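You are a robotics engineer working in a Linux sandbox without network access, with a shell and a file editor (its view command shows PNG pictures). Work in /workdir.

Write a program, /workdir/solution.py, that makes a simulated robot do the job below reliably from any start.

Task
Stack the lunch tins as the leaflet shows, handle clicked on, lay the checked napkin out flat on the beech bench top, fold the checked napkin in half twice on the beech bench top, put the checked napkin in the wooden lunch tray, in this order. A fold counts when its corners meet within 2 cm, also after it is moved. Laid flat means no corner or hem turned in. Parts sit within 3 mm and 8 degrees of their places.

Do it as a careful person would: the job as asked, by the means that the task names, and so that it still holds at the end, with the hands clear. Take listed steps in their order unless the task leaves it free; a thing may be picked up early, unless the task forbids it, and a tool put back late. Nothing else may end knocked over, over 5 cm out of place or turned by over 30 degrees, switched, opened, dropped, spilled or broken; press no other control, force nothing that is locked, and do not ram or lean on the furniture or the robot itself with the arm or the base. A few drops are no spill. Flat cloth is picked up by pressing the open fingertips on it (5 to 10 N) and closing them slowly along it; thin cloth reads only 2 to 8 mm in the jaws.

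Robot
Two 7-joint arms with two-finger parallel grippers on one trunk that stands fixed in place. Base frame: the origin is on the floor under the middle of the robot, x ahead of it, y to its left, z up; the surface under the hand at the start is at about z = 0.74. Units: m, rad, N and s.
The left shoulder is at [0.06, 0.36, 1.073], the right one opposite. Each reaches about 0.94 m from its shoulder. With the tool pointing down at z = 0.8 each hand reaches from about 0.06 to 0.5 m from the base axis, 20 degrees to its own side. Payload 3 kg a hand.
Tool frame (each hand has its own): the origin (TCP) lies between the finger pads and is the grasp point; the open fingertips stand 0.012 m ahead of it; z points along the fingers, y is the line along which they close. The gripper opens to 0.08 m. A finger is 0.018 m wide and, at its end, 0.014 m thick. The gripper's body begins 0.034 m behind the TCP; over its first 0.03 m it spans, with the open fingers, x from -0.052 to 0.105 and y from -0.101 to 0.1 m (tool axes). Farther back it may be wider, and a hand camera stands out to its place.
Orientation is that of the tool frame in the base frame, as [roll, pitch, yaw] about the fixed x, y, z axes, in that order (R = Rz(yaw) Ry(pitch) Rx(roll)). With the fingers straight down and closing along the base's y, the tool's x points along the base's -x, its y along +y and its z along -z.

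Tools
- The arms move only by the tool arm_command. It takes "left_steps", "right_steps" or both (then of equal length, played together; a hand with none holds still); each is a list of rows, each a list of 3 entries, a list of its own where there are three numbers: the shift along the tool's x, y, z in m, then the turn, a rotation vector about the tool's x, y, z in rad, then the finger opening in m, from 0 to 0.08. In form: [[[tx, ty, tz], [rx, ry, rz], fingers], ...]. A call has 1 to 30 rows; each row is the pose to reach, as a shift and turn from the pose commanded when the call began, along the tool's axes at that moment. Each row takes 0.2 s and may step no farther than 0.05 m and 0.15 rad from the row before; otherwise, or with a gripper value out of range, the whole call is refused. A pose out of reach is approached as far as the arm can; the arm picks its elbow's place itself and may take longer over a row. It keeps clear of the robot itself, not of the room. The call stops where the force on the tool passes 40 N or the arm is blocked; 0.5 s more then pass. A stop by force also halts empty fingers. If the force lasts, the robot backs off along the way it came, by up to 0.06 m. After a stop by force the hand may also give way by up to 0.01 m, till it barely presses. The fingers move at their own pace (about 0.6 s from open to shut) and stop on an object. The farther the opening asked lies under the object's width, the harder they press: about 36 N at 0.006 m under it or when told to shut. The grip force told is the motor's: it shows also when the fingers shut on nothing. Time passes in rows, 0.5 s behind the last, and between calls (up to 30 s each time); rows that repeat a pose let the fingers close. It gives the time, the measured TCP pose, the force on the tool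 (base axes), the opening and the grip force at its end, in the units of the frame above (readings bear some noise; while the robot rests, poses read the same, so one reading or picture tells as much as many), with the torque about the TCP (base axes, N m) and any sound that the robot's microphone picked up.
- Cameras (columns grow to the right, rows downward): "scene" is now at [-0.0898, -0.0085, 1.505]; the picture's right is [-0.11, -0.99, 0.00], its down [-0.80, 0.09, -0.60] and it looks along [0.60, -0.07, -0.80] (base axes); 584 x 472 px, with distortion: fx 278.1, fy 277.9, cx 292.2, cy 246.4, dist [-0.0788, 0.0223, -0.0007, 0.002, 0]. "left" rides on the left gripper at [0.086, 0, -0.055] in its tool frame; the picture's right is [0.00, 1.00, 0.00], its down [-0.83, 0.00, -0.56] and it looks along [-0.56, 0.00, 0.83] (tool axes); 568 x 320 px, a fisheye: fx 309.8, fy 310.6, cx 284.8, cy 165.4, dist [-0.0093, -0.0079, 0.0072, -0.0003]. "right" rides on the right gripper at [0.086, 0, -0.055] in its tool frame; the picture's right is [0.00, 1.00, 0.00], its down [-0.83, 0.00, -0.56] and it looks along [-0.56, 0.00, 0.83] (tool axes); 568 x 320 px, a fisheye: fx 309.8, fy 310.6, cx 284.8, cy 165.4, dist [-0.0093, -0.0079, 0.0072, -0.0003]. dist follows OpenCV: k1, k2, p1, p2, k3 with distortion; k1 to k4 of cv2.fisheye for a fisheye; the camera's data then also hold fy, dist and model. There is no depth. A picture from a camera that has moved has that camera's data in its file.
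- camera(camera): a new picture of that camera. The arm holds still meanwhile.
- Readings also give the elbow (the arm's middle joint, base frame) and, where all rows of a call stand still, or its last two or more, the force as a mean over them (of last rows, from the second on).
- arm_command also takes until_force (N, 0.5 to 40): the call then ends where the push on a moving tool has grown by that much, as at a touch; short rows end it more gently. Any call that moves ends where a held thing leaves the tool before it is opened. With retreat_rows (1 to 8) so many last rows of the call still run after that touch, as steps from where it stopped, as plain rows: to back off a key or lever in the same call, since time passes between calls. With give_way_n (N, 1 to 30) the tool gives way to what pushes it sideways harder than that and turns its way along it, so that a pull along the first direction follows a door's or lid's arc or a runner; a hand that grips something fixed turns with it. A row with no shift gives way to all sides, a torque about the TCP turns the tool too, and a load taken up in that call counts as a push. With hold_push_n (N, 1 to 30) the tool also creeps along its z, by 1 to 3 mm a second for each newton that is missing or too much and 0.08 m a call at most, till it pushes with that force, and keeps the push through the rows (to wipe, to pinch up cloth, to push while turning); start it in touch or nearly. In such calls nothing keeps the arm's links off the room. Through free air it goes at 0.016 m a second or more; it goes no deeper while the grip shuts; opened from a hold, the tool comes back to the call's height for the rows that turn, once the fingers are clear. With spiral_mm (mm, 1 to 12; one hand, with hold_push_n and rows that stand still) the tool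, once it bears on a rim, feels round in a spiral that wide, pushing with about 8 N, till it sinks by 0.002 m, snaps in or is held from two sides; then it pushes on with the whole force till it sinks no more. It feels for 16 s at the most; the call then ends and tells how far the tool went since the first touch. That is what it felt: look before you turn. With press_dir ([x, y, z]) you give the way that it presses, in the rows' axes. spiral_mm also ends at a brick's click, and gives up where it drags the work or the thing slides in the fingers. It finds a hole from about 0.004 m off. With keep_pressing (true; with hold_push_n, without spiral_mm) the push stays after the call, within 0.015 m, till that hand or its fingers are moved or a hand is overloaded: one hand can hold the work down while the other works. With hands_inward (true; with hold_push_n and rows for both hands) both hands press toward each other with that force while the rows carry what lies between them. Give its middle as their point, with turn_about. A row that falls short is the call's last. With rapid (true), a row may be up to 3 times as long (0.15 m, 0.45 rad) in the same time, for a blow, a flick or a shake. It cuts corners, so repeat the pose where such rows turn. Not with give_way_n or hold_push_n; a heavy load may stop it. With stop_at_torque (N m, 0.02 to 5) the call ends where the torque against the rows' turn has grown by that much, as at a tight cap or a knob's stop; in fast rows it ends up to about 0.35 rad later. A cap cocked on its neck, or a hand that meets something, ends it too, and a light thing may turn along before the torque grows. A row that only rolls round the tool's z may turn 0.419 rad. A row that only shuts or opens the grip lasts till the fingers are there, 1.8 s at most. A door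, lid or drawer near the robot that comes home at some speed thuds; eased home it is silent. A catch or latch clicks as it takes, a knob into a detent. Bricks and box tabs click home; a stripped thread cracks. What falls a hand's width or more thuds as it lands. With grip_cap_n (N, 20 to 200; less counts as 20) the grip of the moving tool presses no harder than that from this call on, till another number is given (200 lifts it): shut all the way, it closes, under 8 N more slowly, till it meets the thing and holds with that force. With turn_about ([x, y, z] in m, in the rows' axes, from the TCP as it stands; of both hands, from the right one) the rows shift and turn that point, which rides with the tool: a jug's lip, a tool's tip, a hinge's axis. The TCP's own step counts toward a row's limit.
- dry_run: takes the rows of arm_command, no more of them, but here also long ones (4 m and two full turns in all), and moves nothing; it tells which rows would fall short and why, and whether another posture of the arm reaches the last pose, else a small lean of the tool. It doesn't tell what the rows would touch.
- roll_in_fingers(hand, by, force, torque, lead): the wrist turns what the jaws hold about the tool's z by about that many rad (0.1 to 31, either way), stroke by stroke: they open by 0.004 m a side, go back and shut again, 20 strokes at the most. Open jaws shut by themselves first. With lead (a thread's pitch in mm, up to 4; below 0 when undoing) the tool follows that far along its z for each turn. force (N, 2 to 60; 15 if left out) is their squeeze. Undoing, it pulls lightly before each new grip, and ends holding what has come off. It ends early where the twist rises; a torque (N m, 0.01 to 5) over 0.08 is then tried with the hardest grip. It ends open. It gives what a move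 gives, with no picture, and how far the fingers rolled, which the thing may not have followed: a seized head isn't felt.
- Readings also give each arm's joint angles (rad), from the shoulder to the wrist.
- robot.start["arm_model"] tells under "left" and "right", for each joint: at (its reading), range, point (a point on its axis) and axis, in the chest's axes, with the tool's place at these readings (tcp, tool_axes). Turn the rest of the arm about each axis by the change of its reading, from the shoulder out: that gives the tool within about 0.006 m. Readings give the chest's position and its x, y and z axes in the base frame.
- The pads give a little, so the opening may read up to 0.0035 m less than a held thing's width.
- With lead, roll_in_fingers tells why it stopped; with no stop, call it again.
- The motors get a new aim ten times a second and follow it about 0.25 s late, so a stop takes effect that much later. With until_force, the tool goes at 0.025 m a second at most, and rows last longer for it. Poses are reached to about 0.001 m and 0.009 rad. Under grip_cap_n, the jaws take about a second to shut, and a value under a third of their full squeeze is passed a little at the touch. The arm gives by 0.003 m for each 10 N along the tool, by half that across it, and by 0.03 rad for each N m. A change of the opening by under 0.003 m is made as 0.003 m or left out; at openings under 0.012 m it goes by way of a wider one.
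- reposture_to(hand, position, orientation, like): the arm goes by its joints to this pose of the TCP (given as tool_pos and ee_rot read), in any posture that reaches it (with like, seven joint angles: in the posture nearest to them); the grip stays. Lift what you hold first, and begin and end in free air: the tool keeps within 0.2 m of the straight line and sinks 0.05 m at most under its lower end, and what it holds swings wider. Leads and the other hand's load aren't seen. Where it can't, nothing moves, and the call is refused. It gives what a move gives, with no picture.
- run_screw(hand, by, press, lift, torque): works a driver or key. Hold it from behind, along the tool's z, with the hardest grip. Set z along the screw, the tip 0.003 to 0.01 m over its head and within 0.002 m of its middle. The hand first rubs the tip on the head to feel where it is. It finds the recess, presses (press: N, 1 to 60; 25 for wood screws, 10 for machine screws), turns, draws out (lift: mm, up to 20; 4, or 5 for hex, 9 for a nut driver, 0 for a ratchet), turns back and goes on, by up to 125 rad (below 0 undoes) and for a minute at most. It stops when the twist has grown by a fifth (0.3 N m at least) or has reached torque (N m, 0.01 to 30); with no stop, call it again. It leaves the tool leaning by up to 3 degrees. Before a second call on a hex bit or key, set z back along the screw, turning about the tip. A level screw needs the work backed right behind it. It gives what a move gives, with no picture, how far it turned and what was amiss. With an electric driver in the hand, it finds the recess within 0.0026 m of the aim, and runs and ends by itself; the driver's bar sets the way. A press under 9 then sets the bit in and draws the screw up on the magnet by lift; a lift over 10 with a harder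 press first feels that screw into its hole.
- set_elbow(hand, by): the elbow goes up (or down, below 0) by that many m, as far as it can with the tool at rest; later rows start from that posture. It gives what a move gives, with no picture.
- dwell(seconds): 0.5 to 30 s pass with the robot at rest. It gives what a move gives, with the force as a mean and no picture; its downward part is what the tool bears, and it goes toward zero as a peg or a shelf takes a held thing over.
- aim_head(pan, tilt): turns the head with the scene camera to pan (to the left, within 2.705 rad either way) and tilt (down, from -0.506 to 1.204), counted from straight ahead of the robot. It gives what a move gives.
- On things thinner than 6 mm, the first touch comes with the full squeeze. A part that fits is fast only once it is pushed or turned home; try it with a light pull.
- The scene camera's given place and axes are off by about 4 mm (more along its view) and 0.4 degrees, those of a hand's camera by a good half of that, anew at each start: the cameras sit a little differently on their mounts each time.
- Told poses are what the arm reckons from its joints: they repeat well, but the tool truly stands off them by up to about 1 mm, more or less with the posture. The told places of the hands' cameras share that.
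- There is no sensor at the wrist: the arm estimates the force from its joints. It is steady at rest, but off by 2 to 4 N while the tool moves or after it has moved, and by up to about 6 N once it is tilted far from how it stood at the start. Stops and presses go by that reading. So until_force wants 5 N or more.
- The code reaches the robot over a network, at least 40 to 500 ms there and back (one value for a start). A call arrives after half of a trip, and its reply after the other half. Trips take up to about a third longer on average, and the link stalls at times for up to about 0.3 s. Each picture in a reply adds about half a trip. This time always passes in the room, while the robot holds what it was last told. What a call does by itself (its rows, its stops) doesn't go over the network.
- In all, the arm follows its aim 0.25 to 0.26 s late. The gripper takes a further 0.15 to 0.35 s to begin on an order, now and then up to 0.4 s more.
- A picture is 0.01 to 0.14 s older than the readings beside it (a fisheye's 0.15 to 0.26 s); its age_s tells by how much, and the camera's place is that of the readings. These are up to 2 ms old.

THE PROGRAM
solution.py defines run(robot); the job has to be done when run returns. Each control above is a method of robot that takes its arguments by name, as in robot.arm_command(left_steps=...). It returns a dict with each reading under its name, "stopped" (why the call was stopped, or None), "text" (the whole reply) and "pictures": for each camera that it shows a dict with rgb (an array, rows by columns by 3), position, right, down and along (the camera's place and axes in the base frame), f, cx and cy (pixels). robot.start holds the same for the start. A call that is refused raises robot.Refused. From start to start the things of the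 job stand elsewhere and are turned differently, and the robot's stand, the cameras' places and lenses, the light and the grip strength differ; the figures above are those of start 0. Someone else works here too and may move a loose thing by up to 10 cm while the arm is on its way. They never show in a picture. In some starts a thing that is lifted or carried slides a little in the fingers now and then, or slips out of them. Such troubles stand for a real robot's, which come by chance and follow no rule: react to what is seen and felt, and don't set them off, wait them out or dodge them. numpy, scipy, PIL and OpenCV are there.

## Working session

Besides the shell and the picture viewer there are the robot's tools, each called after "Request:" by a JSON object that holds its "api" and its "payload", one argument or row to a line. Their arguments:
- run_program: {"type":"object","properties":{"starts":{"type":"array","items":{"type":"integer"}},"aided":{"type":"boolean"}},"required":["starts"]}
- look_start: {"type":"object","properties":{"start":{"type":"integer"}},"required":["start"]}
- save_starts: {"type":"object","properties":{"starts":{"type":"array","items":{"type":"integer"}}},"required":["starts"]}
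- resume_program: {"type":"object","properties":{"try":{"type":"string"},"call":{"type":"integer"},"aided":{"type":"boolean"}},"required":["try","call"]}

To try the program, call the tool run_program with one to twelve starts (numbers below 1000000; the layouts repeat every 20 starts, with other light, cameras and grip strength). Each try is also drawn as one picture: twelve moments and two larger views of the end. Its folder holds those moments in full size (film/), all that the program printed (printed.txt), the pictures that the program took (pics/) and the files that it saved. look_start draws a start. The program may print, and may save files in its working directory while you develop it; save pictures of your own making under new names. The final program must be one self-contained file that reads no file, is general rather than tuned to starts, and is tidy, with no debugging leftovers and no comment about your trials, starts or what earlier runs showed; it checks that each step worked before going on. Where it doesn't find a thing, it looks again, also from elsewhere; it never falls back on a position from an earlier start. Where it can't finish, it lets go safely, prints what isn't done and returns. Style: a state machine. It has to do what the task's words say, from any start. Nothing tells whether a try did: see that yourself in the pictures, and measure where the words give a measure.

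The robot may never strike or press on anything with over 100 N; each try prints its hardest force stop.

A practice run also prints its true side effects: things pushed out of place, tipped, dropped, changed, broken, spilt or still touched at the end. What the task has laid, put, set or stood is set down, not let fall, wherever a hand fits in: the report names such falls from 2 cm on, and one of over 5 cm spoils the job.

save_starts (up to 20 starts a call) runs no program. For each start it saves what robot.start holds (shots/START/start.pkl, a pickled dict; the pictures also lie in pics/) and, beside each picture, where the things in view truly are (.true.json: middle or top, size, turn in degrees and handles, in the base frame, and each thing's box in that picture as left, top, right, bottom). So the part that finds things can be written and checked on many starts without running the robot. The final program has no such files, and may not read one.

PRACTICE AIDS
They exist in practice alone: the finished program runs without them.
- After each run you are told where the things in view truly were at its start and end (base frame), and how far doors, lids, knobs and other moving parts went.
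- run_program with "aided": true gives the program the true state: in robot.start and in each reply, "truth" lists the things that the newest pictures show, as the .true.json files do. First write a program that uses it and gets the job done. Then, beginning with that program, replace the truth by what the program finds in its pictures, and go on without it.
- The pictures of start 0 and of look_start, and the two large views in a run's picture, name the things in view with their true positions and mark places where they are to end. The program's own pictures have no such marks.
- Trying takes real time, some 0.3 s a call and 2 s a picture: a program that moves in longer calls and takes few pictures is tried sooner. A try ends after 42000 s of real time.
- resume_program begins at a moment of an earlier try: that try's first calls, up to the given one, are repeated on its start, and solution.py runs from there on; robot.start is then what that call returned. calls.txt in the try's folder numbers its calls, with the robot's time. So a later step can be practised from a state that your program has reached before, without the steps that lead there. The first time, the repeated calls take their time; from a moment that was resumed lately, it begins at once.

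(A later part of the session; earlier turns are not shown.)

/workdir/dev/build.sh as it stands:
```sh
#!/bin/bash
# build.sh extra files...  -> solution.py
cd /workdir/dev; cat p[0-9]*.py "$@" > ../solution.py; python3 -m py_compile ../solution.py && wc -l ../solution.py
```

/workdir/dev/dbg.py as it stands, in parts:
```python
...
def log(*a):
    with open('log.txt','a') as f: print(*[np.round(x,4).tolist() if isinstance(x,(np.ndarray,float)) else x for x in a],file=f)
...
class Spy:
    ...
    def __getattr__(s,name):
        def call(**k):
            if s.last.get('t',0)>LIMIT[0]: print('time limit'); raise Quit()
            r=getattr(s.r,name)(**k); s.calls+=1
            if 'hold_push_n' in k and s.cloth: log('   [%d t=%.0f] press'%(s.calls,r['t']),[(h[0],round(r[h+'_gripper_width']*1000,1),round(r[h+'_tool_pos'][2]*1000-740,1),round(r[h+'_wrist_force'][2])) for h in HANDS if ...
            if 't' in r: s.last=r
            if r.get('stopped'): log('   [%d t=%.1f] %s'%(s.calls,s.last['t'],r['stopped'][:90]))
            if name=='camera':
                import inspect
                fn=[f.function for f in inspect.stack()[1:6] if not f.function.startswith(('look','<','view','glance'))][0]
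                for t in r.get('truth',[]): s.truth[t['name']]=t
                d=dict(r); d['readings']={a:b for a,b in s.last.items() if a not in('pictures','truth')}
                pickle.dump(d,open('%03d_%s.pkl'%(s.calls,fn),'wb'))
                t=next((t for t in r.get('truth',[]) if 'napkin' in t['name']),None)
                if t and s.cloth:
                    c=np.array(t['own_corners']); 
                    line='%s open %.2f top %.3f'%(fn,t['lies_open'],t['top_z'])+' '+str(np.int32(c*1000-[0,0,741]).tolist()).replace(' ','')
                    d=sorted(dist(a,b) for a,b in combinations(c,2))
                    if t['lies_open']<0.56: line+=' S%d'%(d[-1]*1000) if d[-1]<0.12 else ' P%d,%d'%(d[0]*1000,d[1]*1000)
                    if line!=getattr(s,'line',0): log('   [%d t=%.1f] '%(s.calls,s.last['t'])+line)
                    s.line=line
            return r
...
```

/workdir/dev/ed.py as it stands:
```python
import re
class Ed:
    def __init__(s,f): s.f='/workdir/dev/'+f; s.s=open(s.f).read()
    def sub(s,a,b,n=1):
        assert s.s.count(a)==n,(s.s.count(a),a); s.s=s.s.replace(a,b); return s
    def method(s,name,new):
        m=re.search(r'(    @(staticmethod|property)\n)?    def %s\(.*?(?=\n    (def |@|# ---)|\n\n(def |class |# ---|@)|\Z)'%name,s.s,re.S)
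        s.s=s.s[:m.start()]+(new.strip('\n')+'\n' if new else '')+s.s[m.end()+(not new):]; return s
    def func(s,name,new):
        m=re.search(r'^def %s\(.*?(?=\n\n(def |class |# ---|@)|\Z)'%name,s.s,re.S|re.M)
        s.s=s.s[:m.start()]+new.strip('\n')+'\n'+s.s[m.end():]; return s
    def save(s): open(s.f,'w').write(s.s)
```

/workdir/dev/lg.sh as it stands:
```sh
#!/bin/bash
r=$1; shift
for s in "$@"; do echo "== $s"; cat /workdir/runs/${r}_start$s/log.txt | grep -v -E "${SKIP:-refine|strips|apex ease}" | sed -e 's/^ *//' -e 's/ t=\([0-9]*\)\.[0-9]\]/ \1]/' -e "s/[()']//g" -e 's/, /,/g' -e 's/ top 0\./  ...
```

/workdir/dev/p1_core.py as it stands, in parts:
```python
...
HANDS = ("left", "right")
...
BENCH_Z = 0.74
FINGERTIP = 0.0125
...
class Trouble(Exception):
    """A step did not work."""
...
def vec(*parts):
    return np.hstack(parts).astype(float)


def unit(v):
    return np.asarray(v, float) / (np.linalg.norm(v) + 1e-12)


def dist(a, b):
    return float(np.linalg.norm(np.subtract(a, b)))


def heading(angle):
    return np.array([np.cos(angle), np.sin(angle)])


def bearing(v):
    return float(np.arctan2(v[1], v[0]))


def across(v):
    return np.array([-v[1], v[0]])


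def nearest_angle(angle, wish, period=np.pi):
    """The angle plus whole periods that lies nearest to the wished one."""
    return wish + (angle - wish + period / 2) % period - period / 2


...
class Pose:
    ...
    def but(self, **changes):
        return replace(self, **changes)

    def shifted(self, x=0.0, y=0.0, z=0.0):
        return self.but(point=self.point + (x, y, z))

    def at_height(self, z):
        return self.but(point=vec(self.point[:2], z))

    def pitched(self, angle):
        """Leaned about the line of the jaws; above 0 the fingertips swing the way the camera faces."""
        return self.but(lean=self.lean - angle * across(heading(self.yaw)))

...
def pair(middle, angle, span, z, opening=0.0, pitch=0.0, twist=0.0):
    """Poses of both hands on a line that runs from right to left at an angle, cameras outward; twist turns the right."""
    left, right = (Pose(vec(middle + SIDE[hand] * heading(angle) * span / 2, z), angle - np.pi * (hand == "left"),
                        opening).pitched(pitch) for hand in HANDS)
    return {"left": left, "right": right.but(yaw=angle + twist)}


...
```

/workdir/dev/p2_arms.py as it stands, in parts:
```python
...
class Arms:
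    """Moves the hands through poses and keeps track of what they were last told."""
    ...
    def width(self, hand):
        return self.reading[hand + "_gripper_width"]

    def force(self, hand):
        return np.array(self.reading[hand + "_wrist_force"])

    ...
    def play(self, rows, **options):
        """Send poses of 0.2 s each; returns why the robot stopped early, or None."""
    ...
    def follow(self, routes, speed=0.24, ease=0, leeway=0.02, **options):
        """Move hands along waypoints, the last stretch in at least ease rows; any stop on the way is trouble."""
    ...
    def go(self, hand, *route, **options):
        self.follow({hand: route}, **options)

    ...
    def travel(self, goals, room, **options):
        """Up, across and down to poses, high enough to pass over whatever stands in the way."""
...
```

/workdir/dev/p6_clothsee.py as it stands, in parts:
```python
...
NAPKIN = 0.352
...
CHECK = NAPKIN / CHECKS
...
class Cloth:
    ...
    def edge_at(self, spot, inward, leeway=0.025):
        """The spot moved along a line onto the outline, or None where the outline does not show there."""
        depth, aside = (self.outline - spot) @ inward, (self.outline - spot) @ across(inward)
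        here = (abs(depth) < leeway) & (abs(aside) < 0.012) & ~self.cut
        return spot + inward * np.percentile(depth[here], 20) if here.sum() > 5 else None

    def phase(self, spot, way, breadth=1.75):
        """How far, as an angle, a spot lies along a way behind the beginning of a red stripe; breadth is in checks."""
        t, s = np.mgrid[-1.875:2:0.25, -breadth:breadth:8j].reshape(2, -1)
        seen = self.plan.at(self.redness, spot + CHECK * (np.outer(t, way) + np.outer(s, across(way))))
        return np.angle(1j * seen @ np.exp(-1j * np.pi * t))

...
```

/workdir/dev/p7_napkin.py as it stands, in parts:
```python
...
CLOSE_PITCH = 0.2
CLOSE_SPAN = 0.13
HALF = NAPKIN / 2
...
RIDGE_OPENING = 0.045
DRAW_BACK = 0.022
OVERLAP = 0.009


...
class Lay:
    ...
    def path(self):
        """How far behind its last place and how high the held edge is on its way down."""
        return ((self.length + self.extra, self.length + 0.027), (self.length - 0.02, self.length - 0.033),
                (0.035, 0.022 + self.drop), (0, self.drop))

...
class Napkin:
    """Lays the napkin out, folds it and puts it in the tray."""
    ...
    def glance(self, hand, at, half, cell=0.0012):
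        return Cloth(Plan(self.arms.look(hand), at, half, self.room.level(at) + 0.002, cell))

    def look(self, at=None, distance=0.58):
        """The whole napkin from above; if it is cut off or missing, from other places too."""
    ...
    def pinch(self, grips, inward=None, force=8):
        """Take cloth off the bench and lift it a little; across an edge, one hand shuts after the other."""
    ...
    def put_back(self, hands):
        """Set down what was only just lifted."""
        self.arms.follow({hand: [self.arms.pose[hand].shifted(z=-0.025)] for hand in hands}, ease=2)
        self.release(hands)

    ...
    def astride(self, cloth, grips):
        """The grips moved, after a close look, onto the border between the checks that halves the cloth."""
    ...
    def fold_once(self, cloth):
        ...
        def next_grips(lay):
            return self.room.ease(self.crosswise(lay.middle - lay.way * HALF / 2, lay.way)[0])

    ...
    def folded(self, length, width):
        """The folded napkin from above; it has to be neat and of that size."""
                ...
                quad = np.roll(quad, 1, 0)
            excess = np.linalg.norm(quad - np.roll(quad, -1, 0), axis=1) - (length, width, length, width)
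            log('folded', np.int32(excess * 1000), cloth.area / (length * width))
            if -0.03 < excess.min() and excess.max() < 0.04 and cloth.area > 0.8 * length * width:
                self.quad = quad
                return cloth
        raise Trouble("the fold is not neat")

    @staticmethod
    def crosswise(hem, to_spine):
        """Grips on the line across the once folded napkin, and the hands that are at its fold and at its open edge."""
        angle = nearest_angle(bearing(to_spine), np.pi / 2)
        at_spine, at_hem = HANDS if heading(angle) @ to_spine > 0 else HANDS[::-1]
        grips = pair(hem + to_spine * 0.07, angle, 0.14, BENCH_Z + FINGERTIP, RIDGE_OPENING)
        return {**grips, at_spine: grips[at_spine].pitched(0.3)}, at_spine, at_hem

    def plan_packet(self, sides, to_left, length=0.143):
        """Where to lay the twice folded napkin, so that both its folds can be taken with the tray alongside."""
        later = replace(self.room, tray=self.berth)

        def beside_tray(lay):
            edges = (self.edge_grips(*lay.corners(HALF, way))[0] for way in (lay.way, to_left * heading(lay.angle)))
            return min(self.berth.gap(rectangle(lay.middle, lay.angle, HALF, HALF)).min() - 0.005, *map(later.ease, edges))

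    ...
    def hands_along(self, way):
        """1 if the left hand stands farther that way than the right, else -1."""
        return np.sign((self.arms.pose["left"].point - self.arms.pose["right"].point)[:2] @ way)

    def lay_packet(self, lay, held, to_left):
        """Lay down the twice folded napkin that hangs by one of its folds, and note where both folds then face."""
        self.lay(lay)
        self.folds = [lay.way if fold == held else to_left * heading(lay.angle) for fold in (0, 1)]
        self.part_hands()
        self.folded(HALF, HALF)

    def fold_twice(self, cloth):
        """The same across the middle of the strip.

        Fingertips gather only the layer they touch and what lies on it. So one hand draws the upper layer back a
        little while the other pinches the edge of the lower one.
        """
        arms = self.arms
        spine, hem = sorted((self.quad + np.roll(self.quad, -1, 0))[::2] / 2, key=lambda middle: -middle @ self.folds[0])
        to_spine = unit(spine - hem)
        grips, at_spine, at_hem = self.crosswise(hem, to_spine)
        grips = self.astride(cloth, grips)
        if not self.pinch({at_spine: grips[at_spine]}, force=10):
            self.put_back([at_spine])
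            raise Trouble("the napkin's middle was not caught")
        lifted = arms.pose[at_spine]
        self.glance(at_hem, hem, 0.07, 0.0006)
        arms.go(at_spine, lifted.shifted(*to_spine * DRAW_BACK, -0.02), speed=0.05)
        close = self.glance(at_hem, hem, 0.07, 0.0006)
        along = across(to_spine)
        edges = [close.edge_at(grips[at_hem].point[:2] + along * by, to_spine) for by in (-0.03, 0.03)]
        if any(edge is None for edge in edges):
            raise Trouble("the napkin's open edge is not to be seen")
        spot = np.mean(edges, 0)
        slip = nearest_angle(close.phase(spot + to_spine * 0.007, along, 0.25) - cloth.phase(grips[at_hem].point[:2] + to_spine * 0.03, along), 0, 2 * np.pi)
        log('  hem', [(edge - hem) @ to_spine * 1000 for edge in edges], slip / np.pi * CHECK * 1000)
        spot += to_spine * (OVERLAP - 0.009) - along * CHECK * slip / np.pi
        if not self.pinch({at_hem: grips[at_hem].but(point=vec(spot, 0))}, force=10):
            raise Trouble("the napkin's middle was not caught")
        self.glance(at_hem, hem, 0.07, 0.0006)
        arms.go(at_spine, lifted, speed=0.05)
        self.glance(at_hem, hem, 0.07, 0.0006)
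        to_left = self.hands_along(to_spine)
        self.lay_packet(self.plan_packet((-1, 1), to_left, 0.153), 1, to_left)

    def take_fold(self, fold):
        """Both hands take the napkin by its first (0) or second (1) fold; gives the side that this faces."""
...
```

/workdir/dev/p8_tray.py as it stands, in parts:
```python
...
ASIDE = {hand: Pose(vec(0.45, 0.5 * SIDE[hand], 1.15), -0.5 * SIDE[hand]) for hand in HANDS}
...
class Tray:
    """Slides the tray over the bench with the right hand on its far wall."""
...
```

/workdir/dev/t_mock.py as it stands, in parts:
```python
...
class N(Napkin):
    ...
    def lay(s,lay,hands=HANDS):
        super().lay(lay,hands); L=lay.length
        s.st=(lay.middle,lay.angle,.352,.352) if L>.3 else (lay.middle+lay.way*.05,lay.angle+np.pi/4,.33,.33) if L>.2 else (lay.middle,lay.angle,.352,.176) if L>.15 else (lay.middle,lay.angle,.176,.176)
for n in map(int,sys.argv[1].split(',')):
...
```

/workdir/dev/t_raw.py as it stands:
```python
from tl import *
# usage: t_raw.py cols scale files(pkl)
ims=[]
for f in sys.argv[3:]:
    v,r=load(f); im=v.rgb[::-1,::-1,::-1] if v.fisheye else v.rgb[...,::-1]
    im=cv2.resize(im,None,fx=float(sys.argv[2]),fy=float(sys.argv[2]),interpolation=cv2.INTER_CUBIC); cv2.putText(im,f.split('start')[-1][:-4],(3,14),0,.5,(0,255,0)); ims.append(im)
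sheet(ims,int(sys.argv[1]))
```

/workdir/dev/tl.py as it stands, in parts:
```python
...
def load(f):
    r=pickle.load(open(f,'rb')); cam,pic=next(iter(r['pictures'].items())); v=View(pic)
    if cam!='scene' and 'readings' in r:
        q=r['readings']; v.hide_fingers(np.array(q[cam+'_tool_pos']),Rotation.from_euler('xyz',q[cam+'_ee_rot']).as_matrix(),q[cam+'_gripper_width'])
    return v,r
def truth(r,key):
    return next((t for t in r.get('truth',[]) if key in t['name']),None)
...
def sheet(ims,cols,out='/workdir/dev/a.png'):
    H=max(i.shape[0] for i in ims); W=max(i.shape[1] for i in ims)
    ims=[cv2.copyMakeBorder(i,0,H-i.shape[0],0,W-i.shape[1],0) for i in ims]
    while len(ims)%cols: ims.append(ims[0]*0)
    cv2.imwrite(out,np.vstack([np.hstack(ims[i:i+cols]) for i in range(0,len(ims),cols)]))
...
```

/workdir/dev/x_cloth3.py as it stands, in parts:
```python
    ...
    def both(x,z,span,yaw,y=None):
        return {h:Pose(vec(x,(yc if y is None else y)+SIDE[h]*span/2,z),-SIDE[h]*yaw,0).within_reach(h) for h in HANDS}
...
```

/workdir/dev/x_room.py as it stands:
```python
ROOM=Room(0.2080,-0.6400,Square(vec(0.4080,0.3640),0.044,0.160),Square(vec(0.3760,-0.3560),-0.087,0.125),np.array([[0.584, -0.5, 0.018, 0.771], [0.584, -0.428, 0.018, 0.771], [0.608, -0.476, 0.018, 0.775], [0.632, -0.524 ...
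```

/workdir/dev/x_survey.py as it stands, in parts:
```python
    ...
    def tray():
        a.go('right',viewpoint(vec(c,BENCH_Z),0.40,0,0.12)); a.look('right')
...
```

View /workdir/dev/a.png

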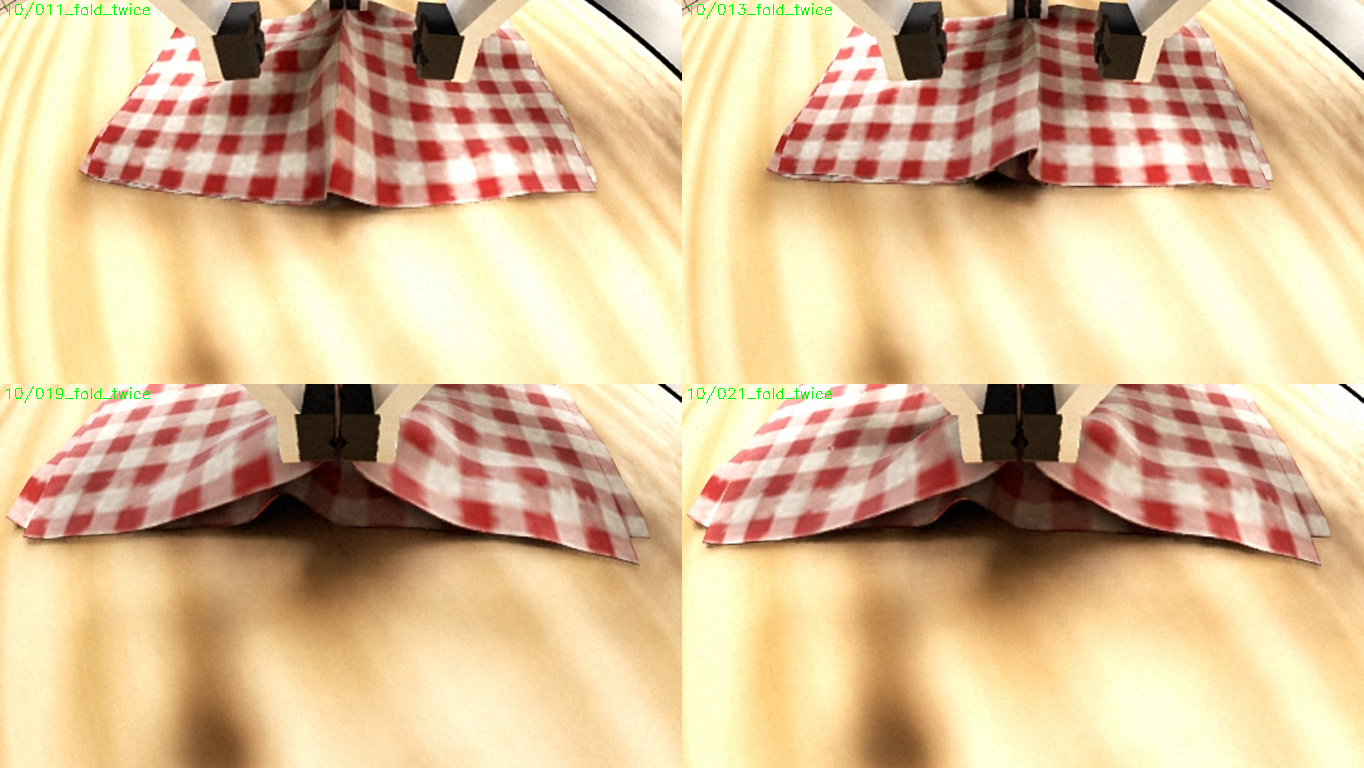

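```bash
cd /workdir/dev
cat > /tmp/e1.py <<'E'
import sys; sys.path.insert(0,'/workdir/dev')
from ed import Ed
e=Ed('p7_napkin.py')
e.sub('''DRAW_BACK = 0.022
OVERLAP = 0.009
''','''DRAW_BACK = 0.035
DRAW_UP = 0.04
HUMP_OPENING = 0.07
HUMP_CLEAR = 0.0045
''')
e.method('crosswise','''
    @staticmethod
    def crosswise(hem, to_spine):
        """Grips on the line across the once folded napkin, and the hands that are at its fold and at its open edge."""
        angle = nearest_angle(bearing(to_spine), np.pi / 2)
        grips = pair(hem + to_spine * HALF / 2, angle, CLOSE_SPAN, BENCH_Z + FINGERTIP, RIDGE_OPENING, CLOSE_PITCH)
        return grips, *(HANDS if heading(angle) @ to_spine > 0 else HANDS[::-1])
''')
e.method('fold_twice','''
    def fold_twice(self, cloth):
        """The same across the middle of the strip.

        Pressing fingertips would gather only the upper layer. So one hand draws the strip by its fold, which raises
        a ridge in both layers, and the other shuts round that ridge near the open edge.
        """
        arms = self.arms
        spine, hem = sorted((self.quad + np.roll(self.quad, -1, 0))[::2] / 2, key=lambda middle: -middle @ self.folds[0])
        to_spine = unit(spine - hem)
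        grips, at_spine, at_hem = self.crosswise((spine + hem - to_spine * HALF) / 2, to_spine)
        grips = self.astride(cloth, grips)
        if not self.pinch({at_spine: grips[at_spine]}, force=10):
            self.put_back([at_spine])
            raise Trouble("the napkin's middle was not caught")
        grip = grips[at_hem].shifted(*to_spine * DRAW_BACK).but(opening=HUMP_OPENING)
        arms.follow({at_spine: [grips[at_spine].but(opening=0.0).shifted(*to_spine * DRAW_BACK, DRAW_UP)],
                     at_hem: [grip.shifted(z=0.11)]}, speed=0.05)
        close = self.glance(at_hem, grip.point[:2], 0.22, 0.001)
        along = across(to_spine)
        ends = [close.edge_at(grip.point[:2] + along * side * 0.155, -along * side, 0.04) for side in (-1, 1)]
        if any(end is None for end in ends):
            raise Trouble("the napkin's ends are not to be seen")
        log('  ends', dist(*ends) * 1000, (np.mean(ends, 0) - grip.point[:2]) @ along * 1000)
        grip = grip.but(point=vec(np.mean(ends, 0), BENCH_Z + FINGERTIP + 0.009 * CLOSE_PITCH + HUMP_CLEAR))
        arms.go(at_hem, grip.shifted(z=0.02), grip, ease=3)
        self.glance(at_hem, hem, 0.07, 0.0006)
        arms.play({at_hem: [grip.but(opening=0.0)]}, grip_cap_n=25)
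        log('  width', arms.width(at_hem), arms.force(at_hem))
        self.glance(at_hem, hem, 0.07, 0.0006)
        arms.go(at_hem, arms.pose[at_hem].at_height(arms.pose[at_spine].point[2]), speed=0.1)
        self.glance(at_hem, hem, 0.07, 0.0006)
        to_left = self.hands_along(to_spine)
        self.lay_packet(self.plan_packet((-1, 1), to_left, 0.153), 1, to_left)
''')
e.save()
E
python3 /tmp/e1.py; sed -i 's/if L>.15 else/if L>.154 else/' t_mock.py; ./build.sh dbg.py x_room.py x_30.py; python3 t_mock.py 10 v | tail -12 | cut -c1-120
```

```text
1977 ../solution.py
  border right 0.73 0.385
  ends 351.287 0.459
  width 0.003 [0.0, 0.0, 0.0]
  plan [0.495, 0.035] 130.0 -1 0.021
folded [-4, -4, -2, -2] 0.968
  plan [0.52, -0.015] 125.703 -1.0 0.021
folded [-4, -4, -2, -2] 0.97
  plan [0.495, -0.015] 40.0 1.0 0.02
folded [-2, -2, -4, -4] 0.968
folded [-3, -3, -4, -4] 0.966
folded [-4, -4, -2, -3] 0.967
10 ok 66 248 cpu 8
```

Request:
{"api": "resume_program", "payload": {
  "try": "029_start10",
  "call": 65,
  "aided": true
}}

```text
start 10: the program ran to its end; ended at 166 s after 26 calls; force stops 0; side effects: none; picture: runs/031_start10/film.png
truly, at the start (base frame, m): green lunch carrier middle [0.339, 0.278, 0.831], turned -87.0 degrees; yellow enamel tin middle [0.305, 0.441, 0.774], turned -87.0 degrees; red enamel tin middle [0.435, 0.448, 0.774], turned -87.0 degrees; white enamel lid middle [0.468, 0.285, 0.767], turned -87.0 degrees; wooden carrier handle middle [0.554, 0.426, 0.76], turned -92.0 degrees; checked napkin middle [0.44, -0.031, 0.77], its own corners [[0.474, -0.049, 0.741], [0.427, -0.156, 0.741], [0.501, -0.035, 0.786], [0.366, 0.106, 0.768]], 20% lying open; beech bench top top [0.58, -0.03, 0.74],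 turned -90.0 degrees; lunch tray top [0.359, -0.342, 0.745], turned -98.0 degrees; brown prep board middle [0.404, 0.364, 0.746], turned -87.0 degrees; lunch tins leaflet middle [0.776, 0.318, 0.873], turned -79.0 degrees; wooden lunch tray middle [0.359, -0.342, 0.755], turned -98.0 degrees; oblong dish middle [0.61, -0.46, 0.75], turned -90.0 degrees; olive soap middle [0.69, -0.46, 0.754], turned -90.0 degrees
truly, at the end (base frame, m): green lunch carrier middle [0.339, 0.278, 0.831], turned -87.0 degrees; yellow enamel tin middle [0.305, 0.441, 0.774], turned -87.0 degrees; red enamel tin middle [0.435, 0.448, 0.774], turned -87.0 degrees; white enamel lid middle [0.468, 0.285, 0.767], turned -87.0 degrees; wooden carrier handle middle [0.554, 0.426, 0.76], turned -92.0 degrees; checked napkin middle [0.562, -0.031, 0.745], its own corners [[0.471, 0.027, 0.741], [0.47, 0.011, 0.741], [0.436, -0.066, 0.741], [0.438, -0.018, 0.741]], 29% lying open; beech bench top top [0.58, -0.03, 0.74], turned -90.0 degrees; lunch tray top [0.393, -0.502, 0.745], turned -90.0 degrees; brown prep board middle [0.404, 0.364, 0.746], turned -87.0 degrees; lunch tins leaflet middle [0.776, 0.318, 0.873], turned -79.0 degrees
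```

```bash
cd /workdir/dev; ./lg.sh 031 10; python3 t_raw.py 2 1.0 ../runs/031_start10/*fold_twice.pkl
```

```text
== 10
berth [0.53,-0.325] 0.2 0.0102
[2 129] folded open 0.50 ^759 [[759,-118,2],[761,-124,2],[455,43,0],[453,53,1]] P6,10
folded [-1,1,2,-8] 0.9852
[4 133] astride open 0.50 ^759 [[759,-118,2],[761,-124,2],[455,43,0],[453,53,1]] P6,10
border left -0.2311 1.1993
border right -0.771 -0.6597
[9 t=140] press [r,2.5,15.1,10]
[12 142] fold_twice open 0.43 ^796 [[714,-144,2],[716,-148,3],[451,-7,0],[449,2,1]] P4,9
ends 306.287 -1.6401
[14 144] fold_twice open 0.43 ^797 [[714,-143,2],[716,-148,3],[451,-7,0],[449,2,1]] P5,9
width 0.0032 [-2.0,0.0,5.0]
[16 147] fold_twice open 0.41 ^797 [[698,-117,2],[700,-123,3],[453,-9,0],[454,1,1]] P6,10
[18 148] fold_twice open 0.39 ^797 [[690,-102,5],[692,-107,2],[452,-9,0],[455,0,1]] P6,9
plan [0.545,-0.015] 121.4056 -1 0.0209
[20 153] hoist open 0.09 ^937 [[365,-31,60],[363,-40,54],[396,-95,0],[355,-74,13]] S93
[26 165] folded open 0.29 ^773 [[471,27,0],[470,11,0],[436,-66,0],[438,-18,0]] S99
folded [23,18,28,-4] 1.1617
```

View /workdir/dev/a.png

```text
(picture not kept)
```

```bash
cd /workdir/dev
cat > /tmp/e1.py <<'E'
import sys; sys.path.insert(0,'/workdir/dev')
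from ed import Ed
e=Ed('p7_napkin.py')
e.sub('''DRAW_BACK = 0.035
DRAW_UP = 0.04
HUMP_OPENING = 0.07
HUMP_CLEAR = 0.0045
''','''DRAW_BACK = 0.022
RESTORE = 0.014
OVERLAP = 0.008
''')
e.method('crosswise','''
    @staticmethod
    def crosswise(hem, to_spine):
        """Grips on the line across the once folded napkin, and the hands that are at its fold and at its open edge."""
        angle = nearest_angle(bearing(to_spine), np.pi / 2)
        at_spine, at_hem = HANDS if heading(angle) @ to_spine > 0 else HANDS[::-1]
        grips = pair(hem + to_spine * 0.068, angle, 0.136, BENCH_Z + FINGERTIP, RIDGE_OPENING)
        return {**grips, at_spine: grips[at_spine].pitched(0.3)}, at_spine, at_hem

    def touch_down(self, hand, grip):
        """Lower the open fingertips from just above till they all but touch the cloth."""
        grip = grip.at_height(BENCH_Z + FINGERTIP + 0.003 + 0.009 * np.hypot(*grip.lean))
        self.arms.go(hand, grip.shifted(z=0.03), grip.shifted(z=0.011), grip, ease=3)

    def wipe(self, hand, shift):
        """Slide the uppermost layer along under the fingertips."""
        pose = self.arms.pose[hand]
        rows = [pose.shifted(*shift * share) for share in np.clip(np.arange(-3, 10) / 8, 0, 1)]
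        self.arms.play({hand: rows}, hold_push_n=6, keep_pressing=True)
''')
e.method('fold_twice','''
    def fold_twice(self, cloth):
        """The same across the middle of the strip.

        Fingertips gather only the layer they touch and what lies on it. So one hand slides the upper layer back a
        little, and the other comes down on the edge of the lower one.
        """
        arms = self.arms
        spine, hem = sorted((self.quad + np.roll(self.quad, -1, 0))[::2] / 2, key=lambda middle: -middle @ self.folds[0])
        to_spine = unit(spine - hem)
        along = across(to_spine)
        grips, at_spine, at_hem = self.crosswise(hem, to_spine)
        grips = self.astride(cloth, grips)
        self.touch_down(at_spine, grips[at_spine])
        self.wipe(at_spine, to_spine * DRAW_BACK)
        close = self.glance(at_hem, hem, 0.07, 0.0006)
        edges = [close.edge_at(grips[at_hem].point[:2] + along * by, to_spine) for by in (-0.03, 0.03)]
        if any(edge is None for edge in edges):
            raise Trouble("the napkin's open edge is not to be seen")
        spot = np.mean(edges, 0)
        slip = nearest_angle(close.phase(spot + to_spine * 0.007, along, 0.25) - cloth.phase(grips[at_hem].point[:2] + to_spine * 0.03, along), 0, 2 * np.pi)
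        log('  hem', np.array([(edge - hem) @ to_spine * 1000 for edge in edges]), slip / np.pi * CHECK * 1000)
        spot += to_spine * (OVERLAP - 0.009) - along * CHECK * slip / np.pi
        self.touch_down(at_hem, grips[at_hem].but(point=vec(spot, 0)))
        arms.play({at_hem: [arms.pose[at_hem]] * 4}, hold_push_n=8, keep_pressing=True)
        self.glance(at_hem, hem, 0.07, 0.0006)
        self.wipe(at_spine, -to_spine * RESTORE)
        self.glance(at_hem, hem, 0.07, 0.0006)
        arms.play({hand: [arms.pose[hand]] * 3 + [arms.pose[hand].but(opening=0.0)] for hand in HANDS}, hold_push_n=10, grip_cap_n=25)
        arms.play(arms.rows({hand: [arms.pose[hand].but(opening=0.0).shifted(z=z) for z in (0.015, 0.04)] for hand in HANDS}, 0.13))
        self.glance(at_hem, hem, 0.07, 0.0006)
        to_left = self.hands_along(to_spine)
        self.lay_packet(self.plan_packet((-1, 1), to_left, 0.153), 1, to_left)
''')
e.save()
E
python3 /tmp/e1.py; ./build.sh dbg.py x_room.py x_30.py; python3 t_mock.py 10 v | tail -3 | cut -c1-120
```

```text
1987 ../solution.py
folded [-3, -3, -4, -4] 0.966
folded [-4, -4, -2, -3] 0.967
10 ok 66 251 cpu 7
```

Request:
{"api": "resume_program", "payload": {
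  "try": "029_start10",
  "call": 65,
  "aided": true
}}

```text
start 10: the program ran to its end; ended at 166 s after 24 calls; force stops 0; side effects: none; picture: runs/032_start10/film.png
truly, at the start (base frame, m): green lunch carrier middle [0.339, 0.278, 0.831], turned -87.0 degrees; yellow enamel tin middle [0.305, 0.441, 0.774], turned -87.0 degrees; red enamel tin middle [0.435, 0.448, 0.774], turned -87.0 degrees; white enamel lid middle [0.468, 0.285, 0.767], turned -87.0 degrees; wooden carrier handle middle [0.554, 0.426, 0.76], turned -92.0 degrees; checked napkin middle [0.44, -0.031, 0.77], its own corners [[0.474, -0.049, 0.741], [0.427, -0.156, 0.741], [0.501, -0.035, 0.786], [0.366, 0.106, 0.768]], 20% lying open; beech bench top top [0.58, -0.03, 0.74], turned -90.0 degrees; lunch tray top [0.359, -0.342, 0.745], turned -98.0 degrees; brown prep board middle [0.404, 0.364, 0.746], turned -87.0 degrees; lunch tins leaflet middle [0.776, 0.318, 0.873], turned -79.0 degrees; wooden lunch tray middle [0.359, -0.342, 0.755], turned -98.0 degrees; oblong dish middle [0.61, -0.46, 0.75], turned -90.0 degrees; olive soap middle [0.69, -0.46, 0.754], turned -90.0 degrees
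truly, at the end (base frame, m): green lunch carrier middle [0.339, 0.278, 0.831], turned -87.0 degrees; yellow enamel tin middle [0.305, 0.441, 0.774], turned -87.0 degrees; red enamel tin middle [0.435, 0.448, 0.774], turned -87.0 degrees; white enamel lid middle [0.468, 0.285, 0.767], turned -87.0 degrees; wooden carrier handle middle [0.554, 0.426, 0.76], turned -92.0 degrees; checked napkin middle [0.54, -0.04, 0.743], its own corners [[0.432, -0.005, 0.741], [0.427, -0.015, 0.741], [0.429, -0.012, 0.741], [0.424, -0.012, 0.743]], 27% lying open; beech bench top top [0.58, -0.03, 0.74], turned -90.0 degrees; lunch tray top [0.393, -0.502, 0.745], turned -90.0 degrees; brown prep board middle [0.404, 0.364, 0.746], turned -87.0 degrees; lunch tins leaflet middle [0.776, 0.318, 0.873], turned -79.0 degrees
```

```bash
cd /workdir/dev; ./lg.sh 032 10; python3 t_raw.py 2 1.0 ../runs/032_start10/*fold_twice.pkl
```

```text
== 10
berth [0.53,-0.325] 0.2 0.0102
[2 129] folded open 0.50 ^759 [[759,-118,2],[761,-124,2],[455,43,0],[453,53,1]] P6,10
folded [-1,1,3,-8] 0.9875
[4 133] astride open 0.50 ^759 [[759,-118,2],[761,-124,2],[455,43,0],[453,53,1]] P6,10
border left -0.046 0.9297
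border right -0.5038 -0.3473
[7 t=139] press [r,45.0,15.7,9]
[8 138] fold_twice open 0.49 ^759 [[749,-130,2],[751,-135,3],[453,28,0],[452,38,1]] P5,10
hem [12.7915,15.9419] -3.5648
[10 t=142] press [l,44.6,13.9,8]
[11 142] fold_twice open 0.49 ^759 [[748,-131,2],[750,-136,3],[453,28,0],[452,38,1]] P5,10
[12 t=145] press [r,45.0,16.2,1]
[12 144] stopped in row 8 left hand: the arm was blocked arm near the other arm; the commanded 
[13 144] fold_twice open 0.49 ^759 [[749,-131,2],[751,-136,3],[453,28,0],[451,38,1]] P5,10
[14 t=148] press [l,2.9,13.8,9,r,1.8,15.8,13]
[16 148] fold_twice open 0.43 ^795 [[731,-123,2],[733,-128,3],[481,23,0],[483,32,1]] P5,9
plan [0.545,-0.015] 121.4056 -1 0.0209
[18 153] hoist open 0.07 ^936 [[365,-47,22],[362,-51,21],[356,-55,22],[339,-61,21]] S29
[24 165] folded open 0.27 ^767 [[432,-5,0],[427,-15,0],[429,-12,0],[424,-12,2]] S11
folded [4,1,7,0] 1.0421
```

View /workdir/dev/a.png

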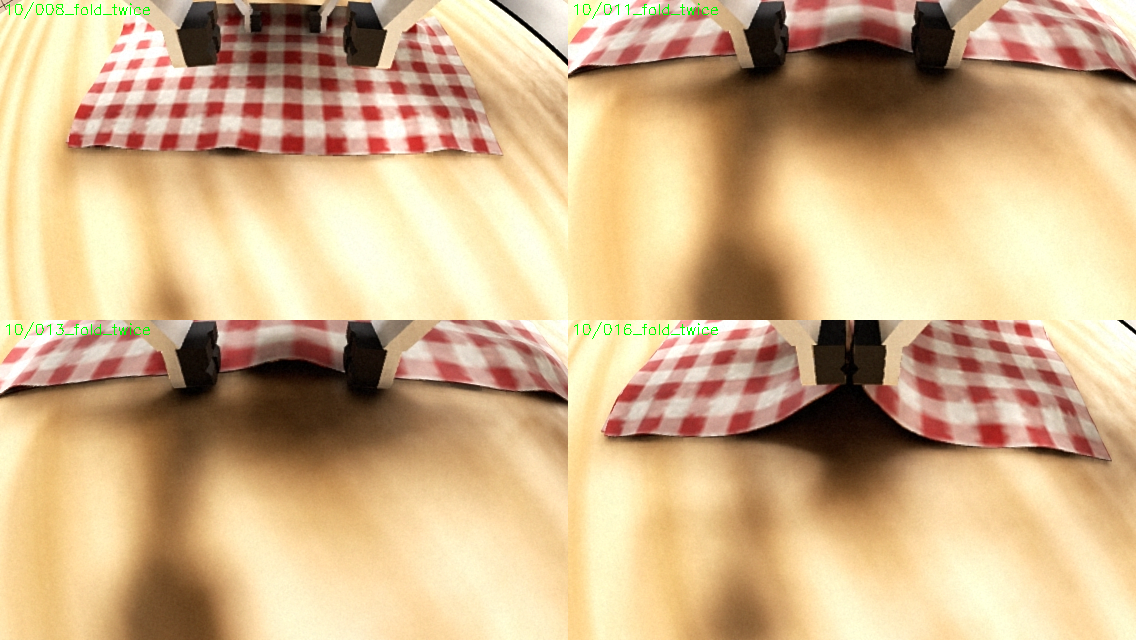

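```bash
cd /workdir/dev
cat > x_33.py <<'E'
def run(robot):
    r=Spy(robot); arms=Arms(r); room=ROOM
    k=Napkin(arms,room); tray=Tray(arms,room); room.tray=tray.parking
    k.folds=[across(heading(np.radians(150)))]; k.last_seen=vec(.565,-.12)
    cloth=k.folded(NAPKIN,HALF)
    spine, hem = sorted((k.quad + np.roll(k.quad, -1, 0))[::2] / 2, key=lambda middle: -middle @ k.folds[0])
    n=unit(spine-hem); al=across(n); grips,S,H=k.crosswise(hem,n)
    arms.go(S,ASIDE[S],leeway=1)
    C=lambda:np.array(r.truth['checked napkin']['own_corners'])[:,:2]
    for at,lap,force,slow in [(0,8,10,0),(5,25,10,0),(-5,25,22,0),(0,4,10,0),(5,8,22,0),(-5,25,10,1),(0,8,5,0),(5,13,10,0),(-5,8,10,0)]:
        g=grips[H].shifted(*al*at*CHECK)
        arms.travel({H:g.shifted(z=0.07)},room)
        close=k.glance(H,g.point[:2],0.07,0.0006); c0=C()
        e=[close.edge_at(g.point[:2]+al*by,n) for by in (-.03,.03)]
        if any(x is None for x in e): log('no edge'); continue
        g=g.but(point=vec(np.mean(e,0)+n*(lap/1000-0.009),0))
        k.touch_down(H,g)
        arms.play({H:[arms.pose[H]]*5},hold_push_n=force,keep_pressing=True); z0=arms.pose[H].point[2]; f0=arms.force(H)[2]
        arms.look(H); p=arms.pose[H]
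        shut=[p.but(opening=o) for o in np.repeat(np.arange(0.042,0.011,-0.003),2)] if slow else []
        arms.play({H:[p]*2+shut+[p.but(opening=0.0)]},hold_push_n=force,grip_cap_n=25)
        arms.look(H); c1=C()
        log('at',at,'lap',lap,'F',force,'slow',slow,'z %.1f %.1f f %.0f w %.1f'%(z0*1000-752.5,arms.pose[H].point[2]*1000-752.5,f0,arms.width(H)*1000),np.int32((c1-c0)@al*1000).tolist(),'edge',np.int32([(x-hem)@n*1000 for x in e]).tolist())
        p=arms.pose[H]
        arms.play({H:[p]*2+[p.but(opening=0.045)]},hold_push_n=force)
        arms.look(H); log('     back',np.int32((C()-c1)@al*1000).tolist())
E
./build.sh dbg.py x_room.py x_33.py
```

```text
2003 ../solution.py
```

Request:
{"api": "resume_program", "payload": {
  "try": "029_start10",
  "call": 65,
  "aided": true
}}

```text
start 10: the program ran to its end; ended at 198 s after 63 calls; force stops 0; side effects: none; picture: runs/033_start10/film.png
truly, at the start (base frame, m): green lunch carrier middle [0.339, 0.278, 0.831], turned -87.0 degrees; yellow enamel tin middle [0.305, 0.441, 0.774], turned -87.0 degrees; red enamel tin middle [0.435, 0.448, 0.774], turned -87.0 degrees; white enamel lid middle [0.468, 0.285, 0.767], turned -87.0 degrees; wooden carrier handle middle [0.554, 0.426, 0.76], turned -92.0 degrees; checked napkin middle [0.44, -0.031, 0.77], its own corners [[0.474, -0.049, 0.741], [0.427, -0.156, 0.741], [0.501, -0.035, 0.786], [0.366, 0.106, 0.768]], 20% lying open; beech bench top top [0.58, -0.03, 0.74], turned -90.0 degrees; lunch tray top [0.359, -0.342, 0.745], turned -98.0 degrees; brown prep board middle [0.404, 0.364, 0.746], turned -87.0 degrees; lunch tins leaflet middle [0.776, 0.318, 0.873], turned -79.0 degrees; wooden lunch tray middle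 [0.359, -0.342, 0.755], turned -98.0 degrees; oblong dish middle [0.61, -0.46, 0.75], turned -90.0 degrees; olive soap middle [0.69, -0.46, 0.754], turned -90.0 degrees
truly, at the end (base frame, m): green lunch carrier middle [0.339, 0.278, 0.831], turned -87.0 degrees; yellow enamel tin middle [0.305, 0.441, 0.774], turned -87.0 degrees; red enamel tin middle [0.435, 0.448, 0.774], turned -87.0 degrees; white enamel lid middle [0.468, 0.285, 0.767], turned -87.0 degrees; wooden carrier handle middle [0.554, 0.426, 0.76], turned -92.0 degrees; checked napkin middle [0.582, -0.089, 0.743], its own corners [[0.763, -0.084, 0.744], [0.756, -0.094, 0.742], [0.478, 0.055, 0.741], [0.52, 0.068, 0.741]], 48% lying open; beech bench top top [0.58, -0.03, 0.74], turned -90.0 degrees; lunch tray top [0.393, -0.502, 0.745], turned -90.0 degrees; lunch tins leaflet middle [0.776, 0.318, 0.873], turned -79.0 degrees; brown prep board middle [0.404, 0.364, 0.746], turned -87.0 degrees; wooden lunch tray middle [0.393, -0.502, 0.755], turned -90.0 degrees; oblong dish middle [0.61, -0.46, 0.75], turned -90.0 degrees
```

```bash
cd /workdir/dev; ./lg.sh 033 10; ls ../runs/033_start10/*.pkl | wc -l; python3 - <<'E'
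from tl import *
fs=sorted(glob.glob('../runs/033_start10/*_run.pkl'))
ims=[]
for i in range(0,len(fs),4):
    row=[]
    for f in fs[i+1:i+4]:
        v,r=load(f); im=np.ascontiguousarray(v.rgb[::-1,::-1,::-1][:110,60:-60]); cv2.putText(im,f[-11:-8],(3,104),0,.5,(0,255,0)); ims.append(im)
sheet(ims,3)
E
```

```text
== 10
berth [0.53,-0.325] 0.2 0.0102
folded [-1,1,3,-8] 0.9877
at 0 lap 8 F 10 slow 0 z 1.1 1.3 f 10 w 2.9 [-17,-17,20,25] edge [-3,-1]
back [17,16,-16,-17]
at 5 lap 25 F 10 slow 0 z 1.7 1.8 f 9 w 2.5 [-25,-23,17,18] edge [-3,-1]
back [21,20,0,0]
at -5 lap 25 F 22 slow 0 z 1.4 1.4 f 19 w 2.9 [0,0,23,17] edge [-11,-10]
back [0,0,-21,-19]
at 0 lap 4 F 10 slow 0 z 1.1 1.3 f 12 w 1.8 [-19,-11,20,54] edge [-13,-9]
back [0,0,-22,-24]
at 5 lap 8 F 22 slow 0 z 1.2 1.2 f 23 w 2.2 [-16,-4,0,-1] edge [-11,-22]
back [22,0,0,0]
no edge
at 0 lap 8 F 5 slow 0 z 1.4 1.3 f 4 w 4.3 [-15,-15,15,20] edge [-13,-19]
back [17,17,-19,-23]
no edge
no edge
28
```

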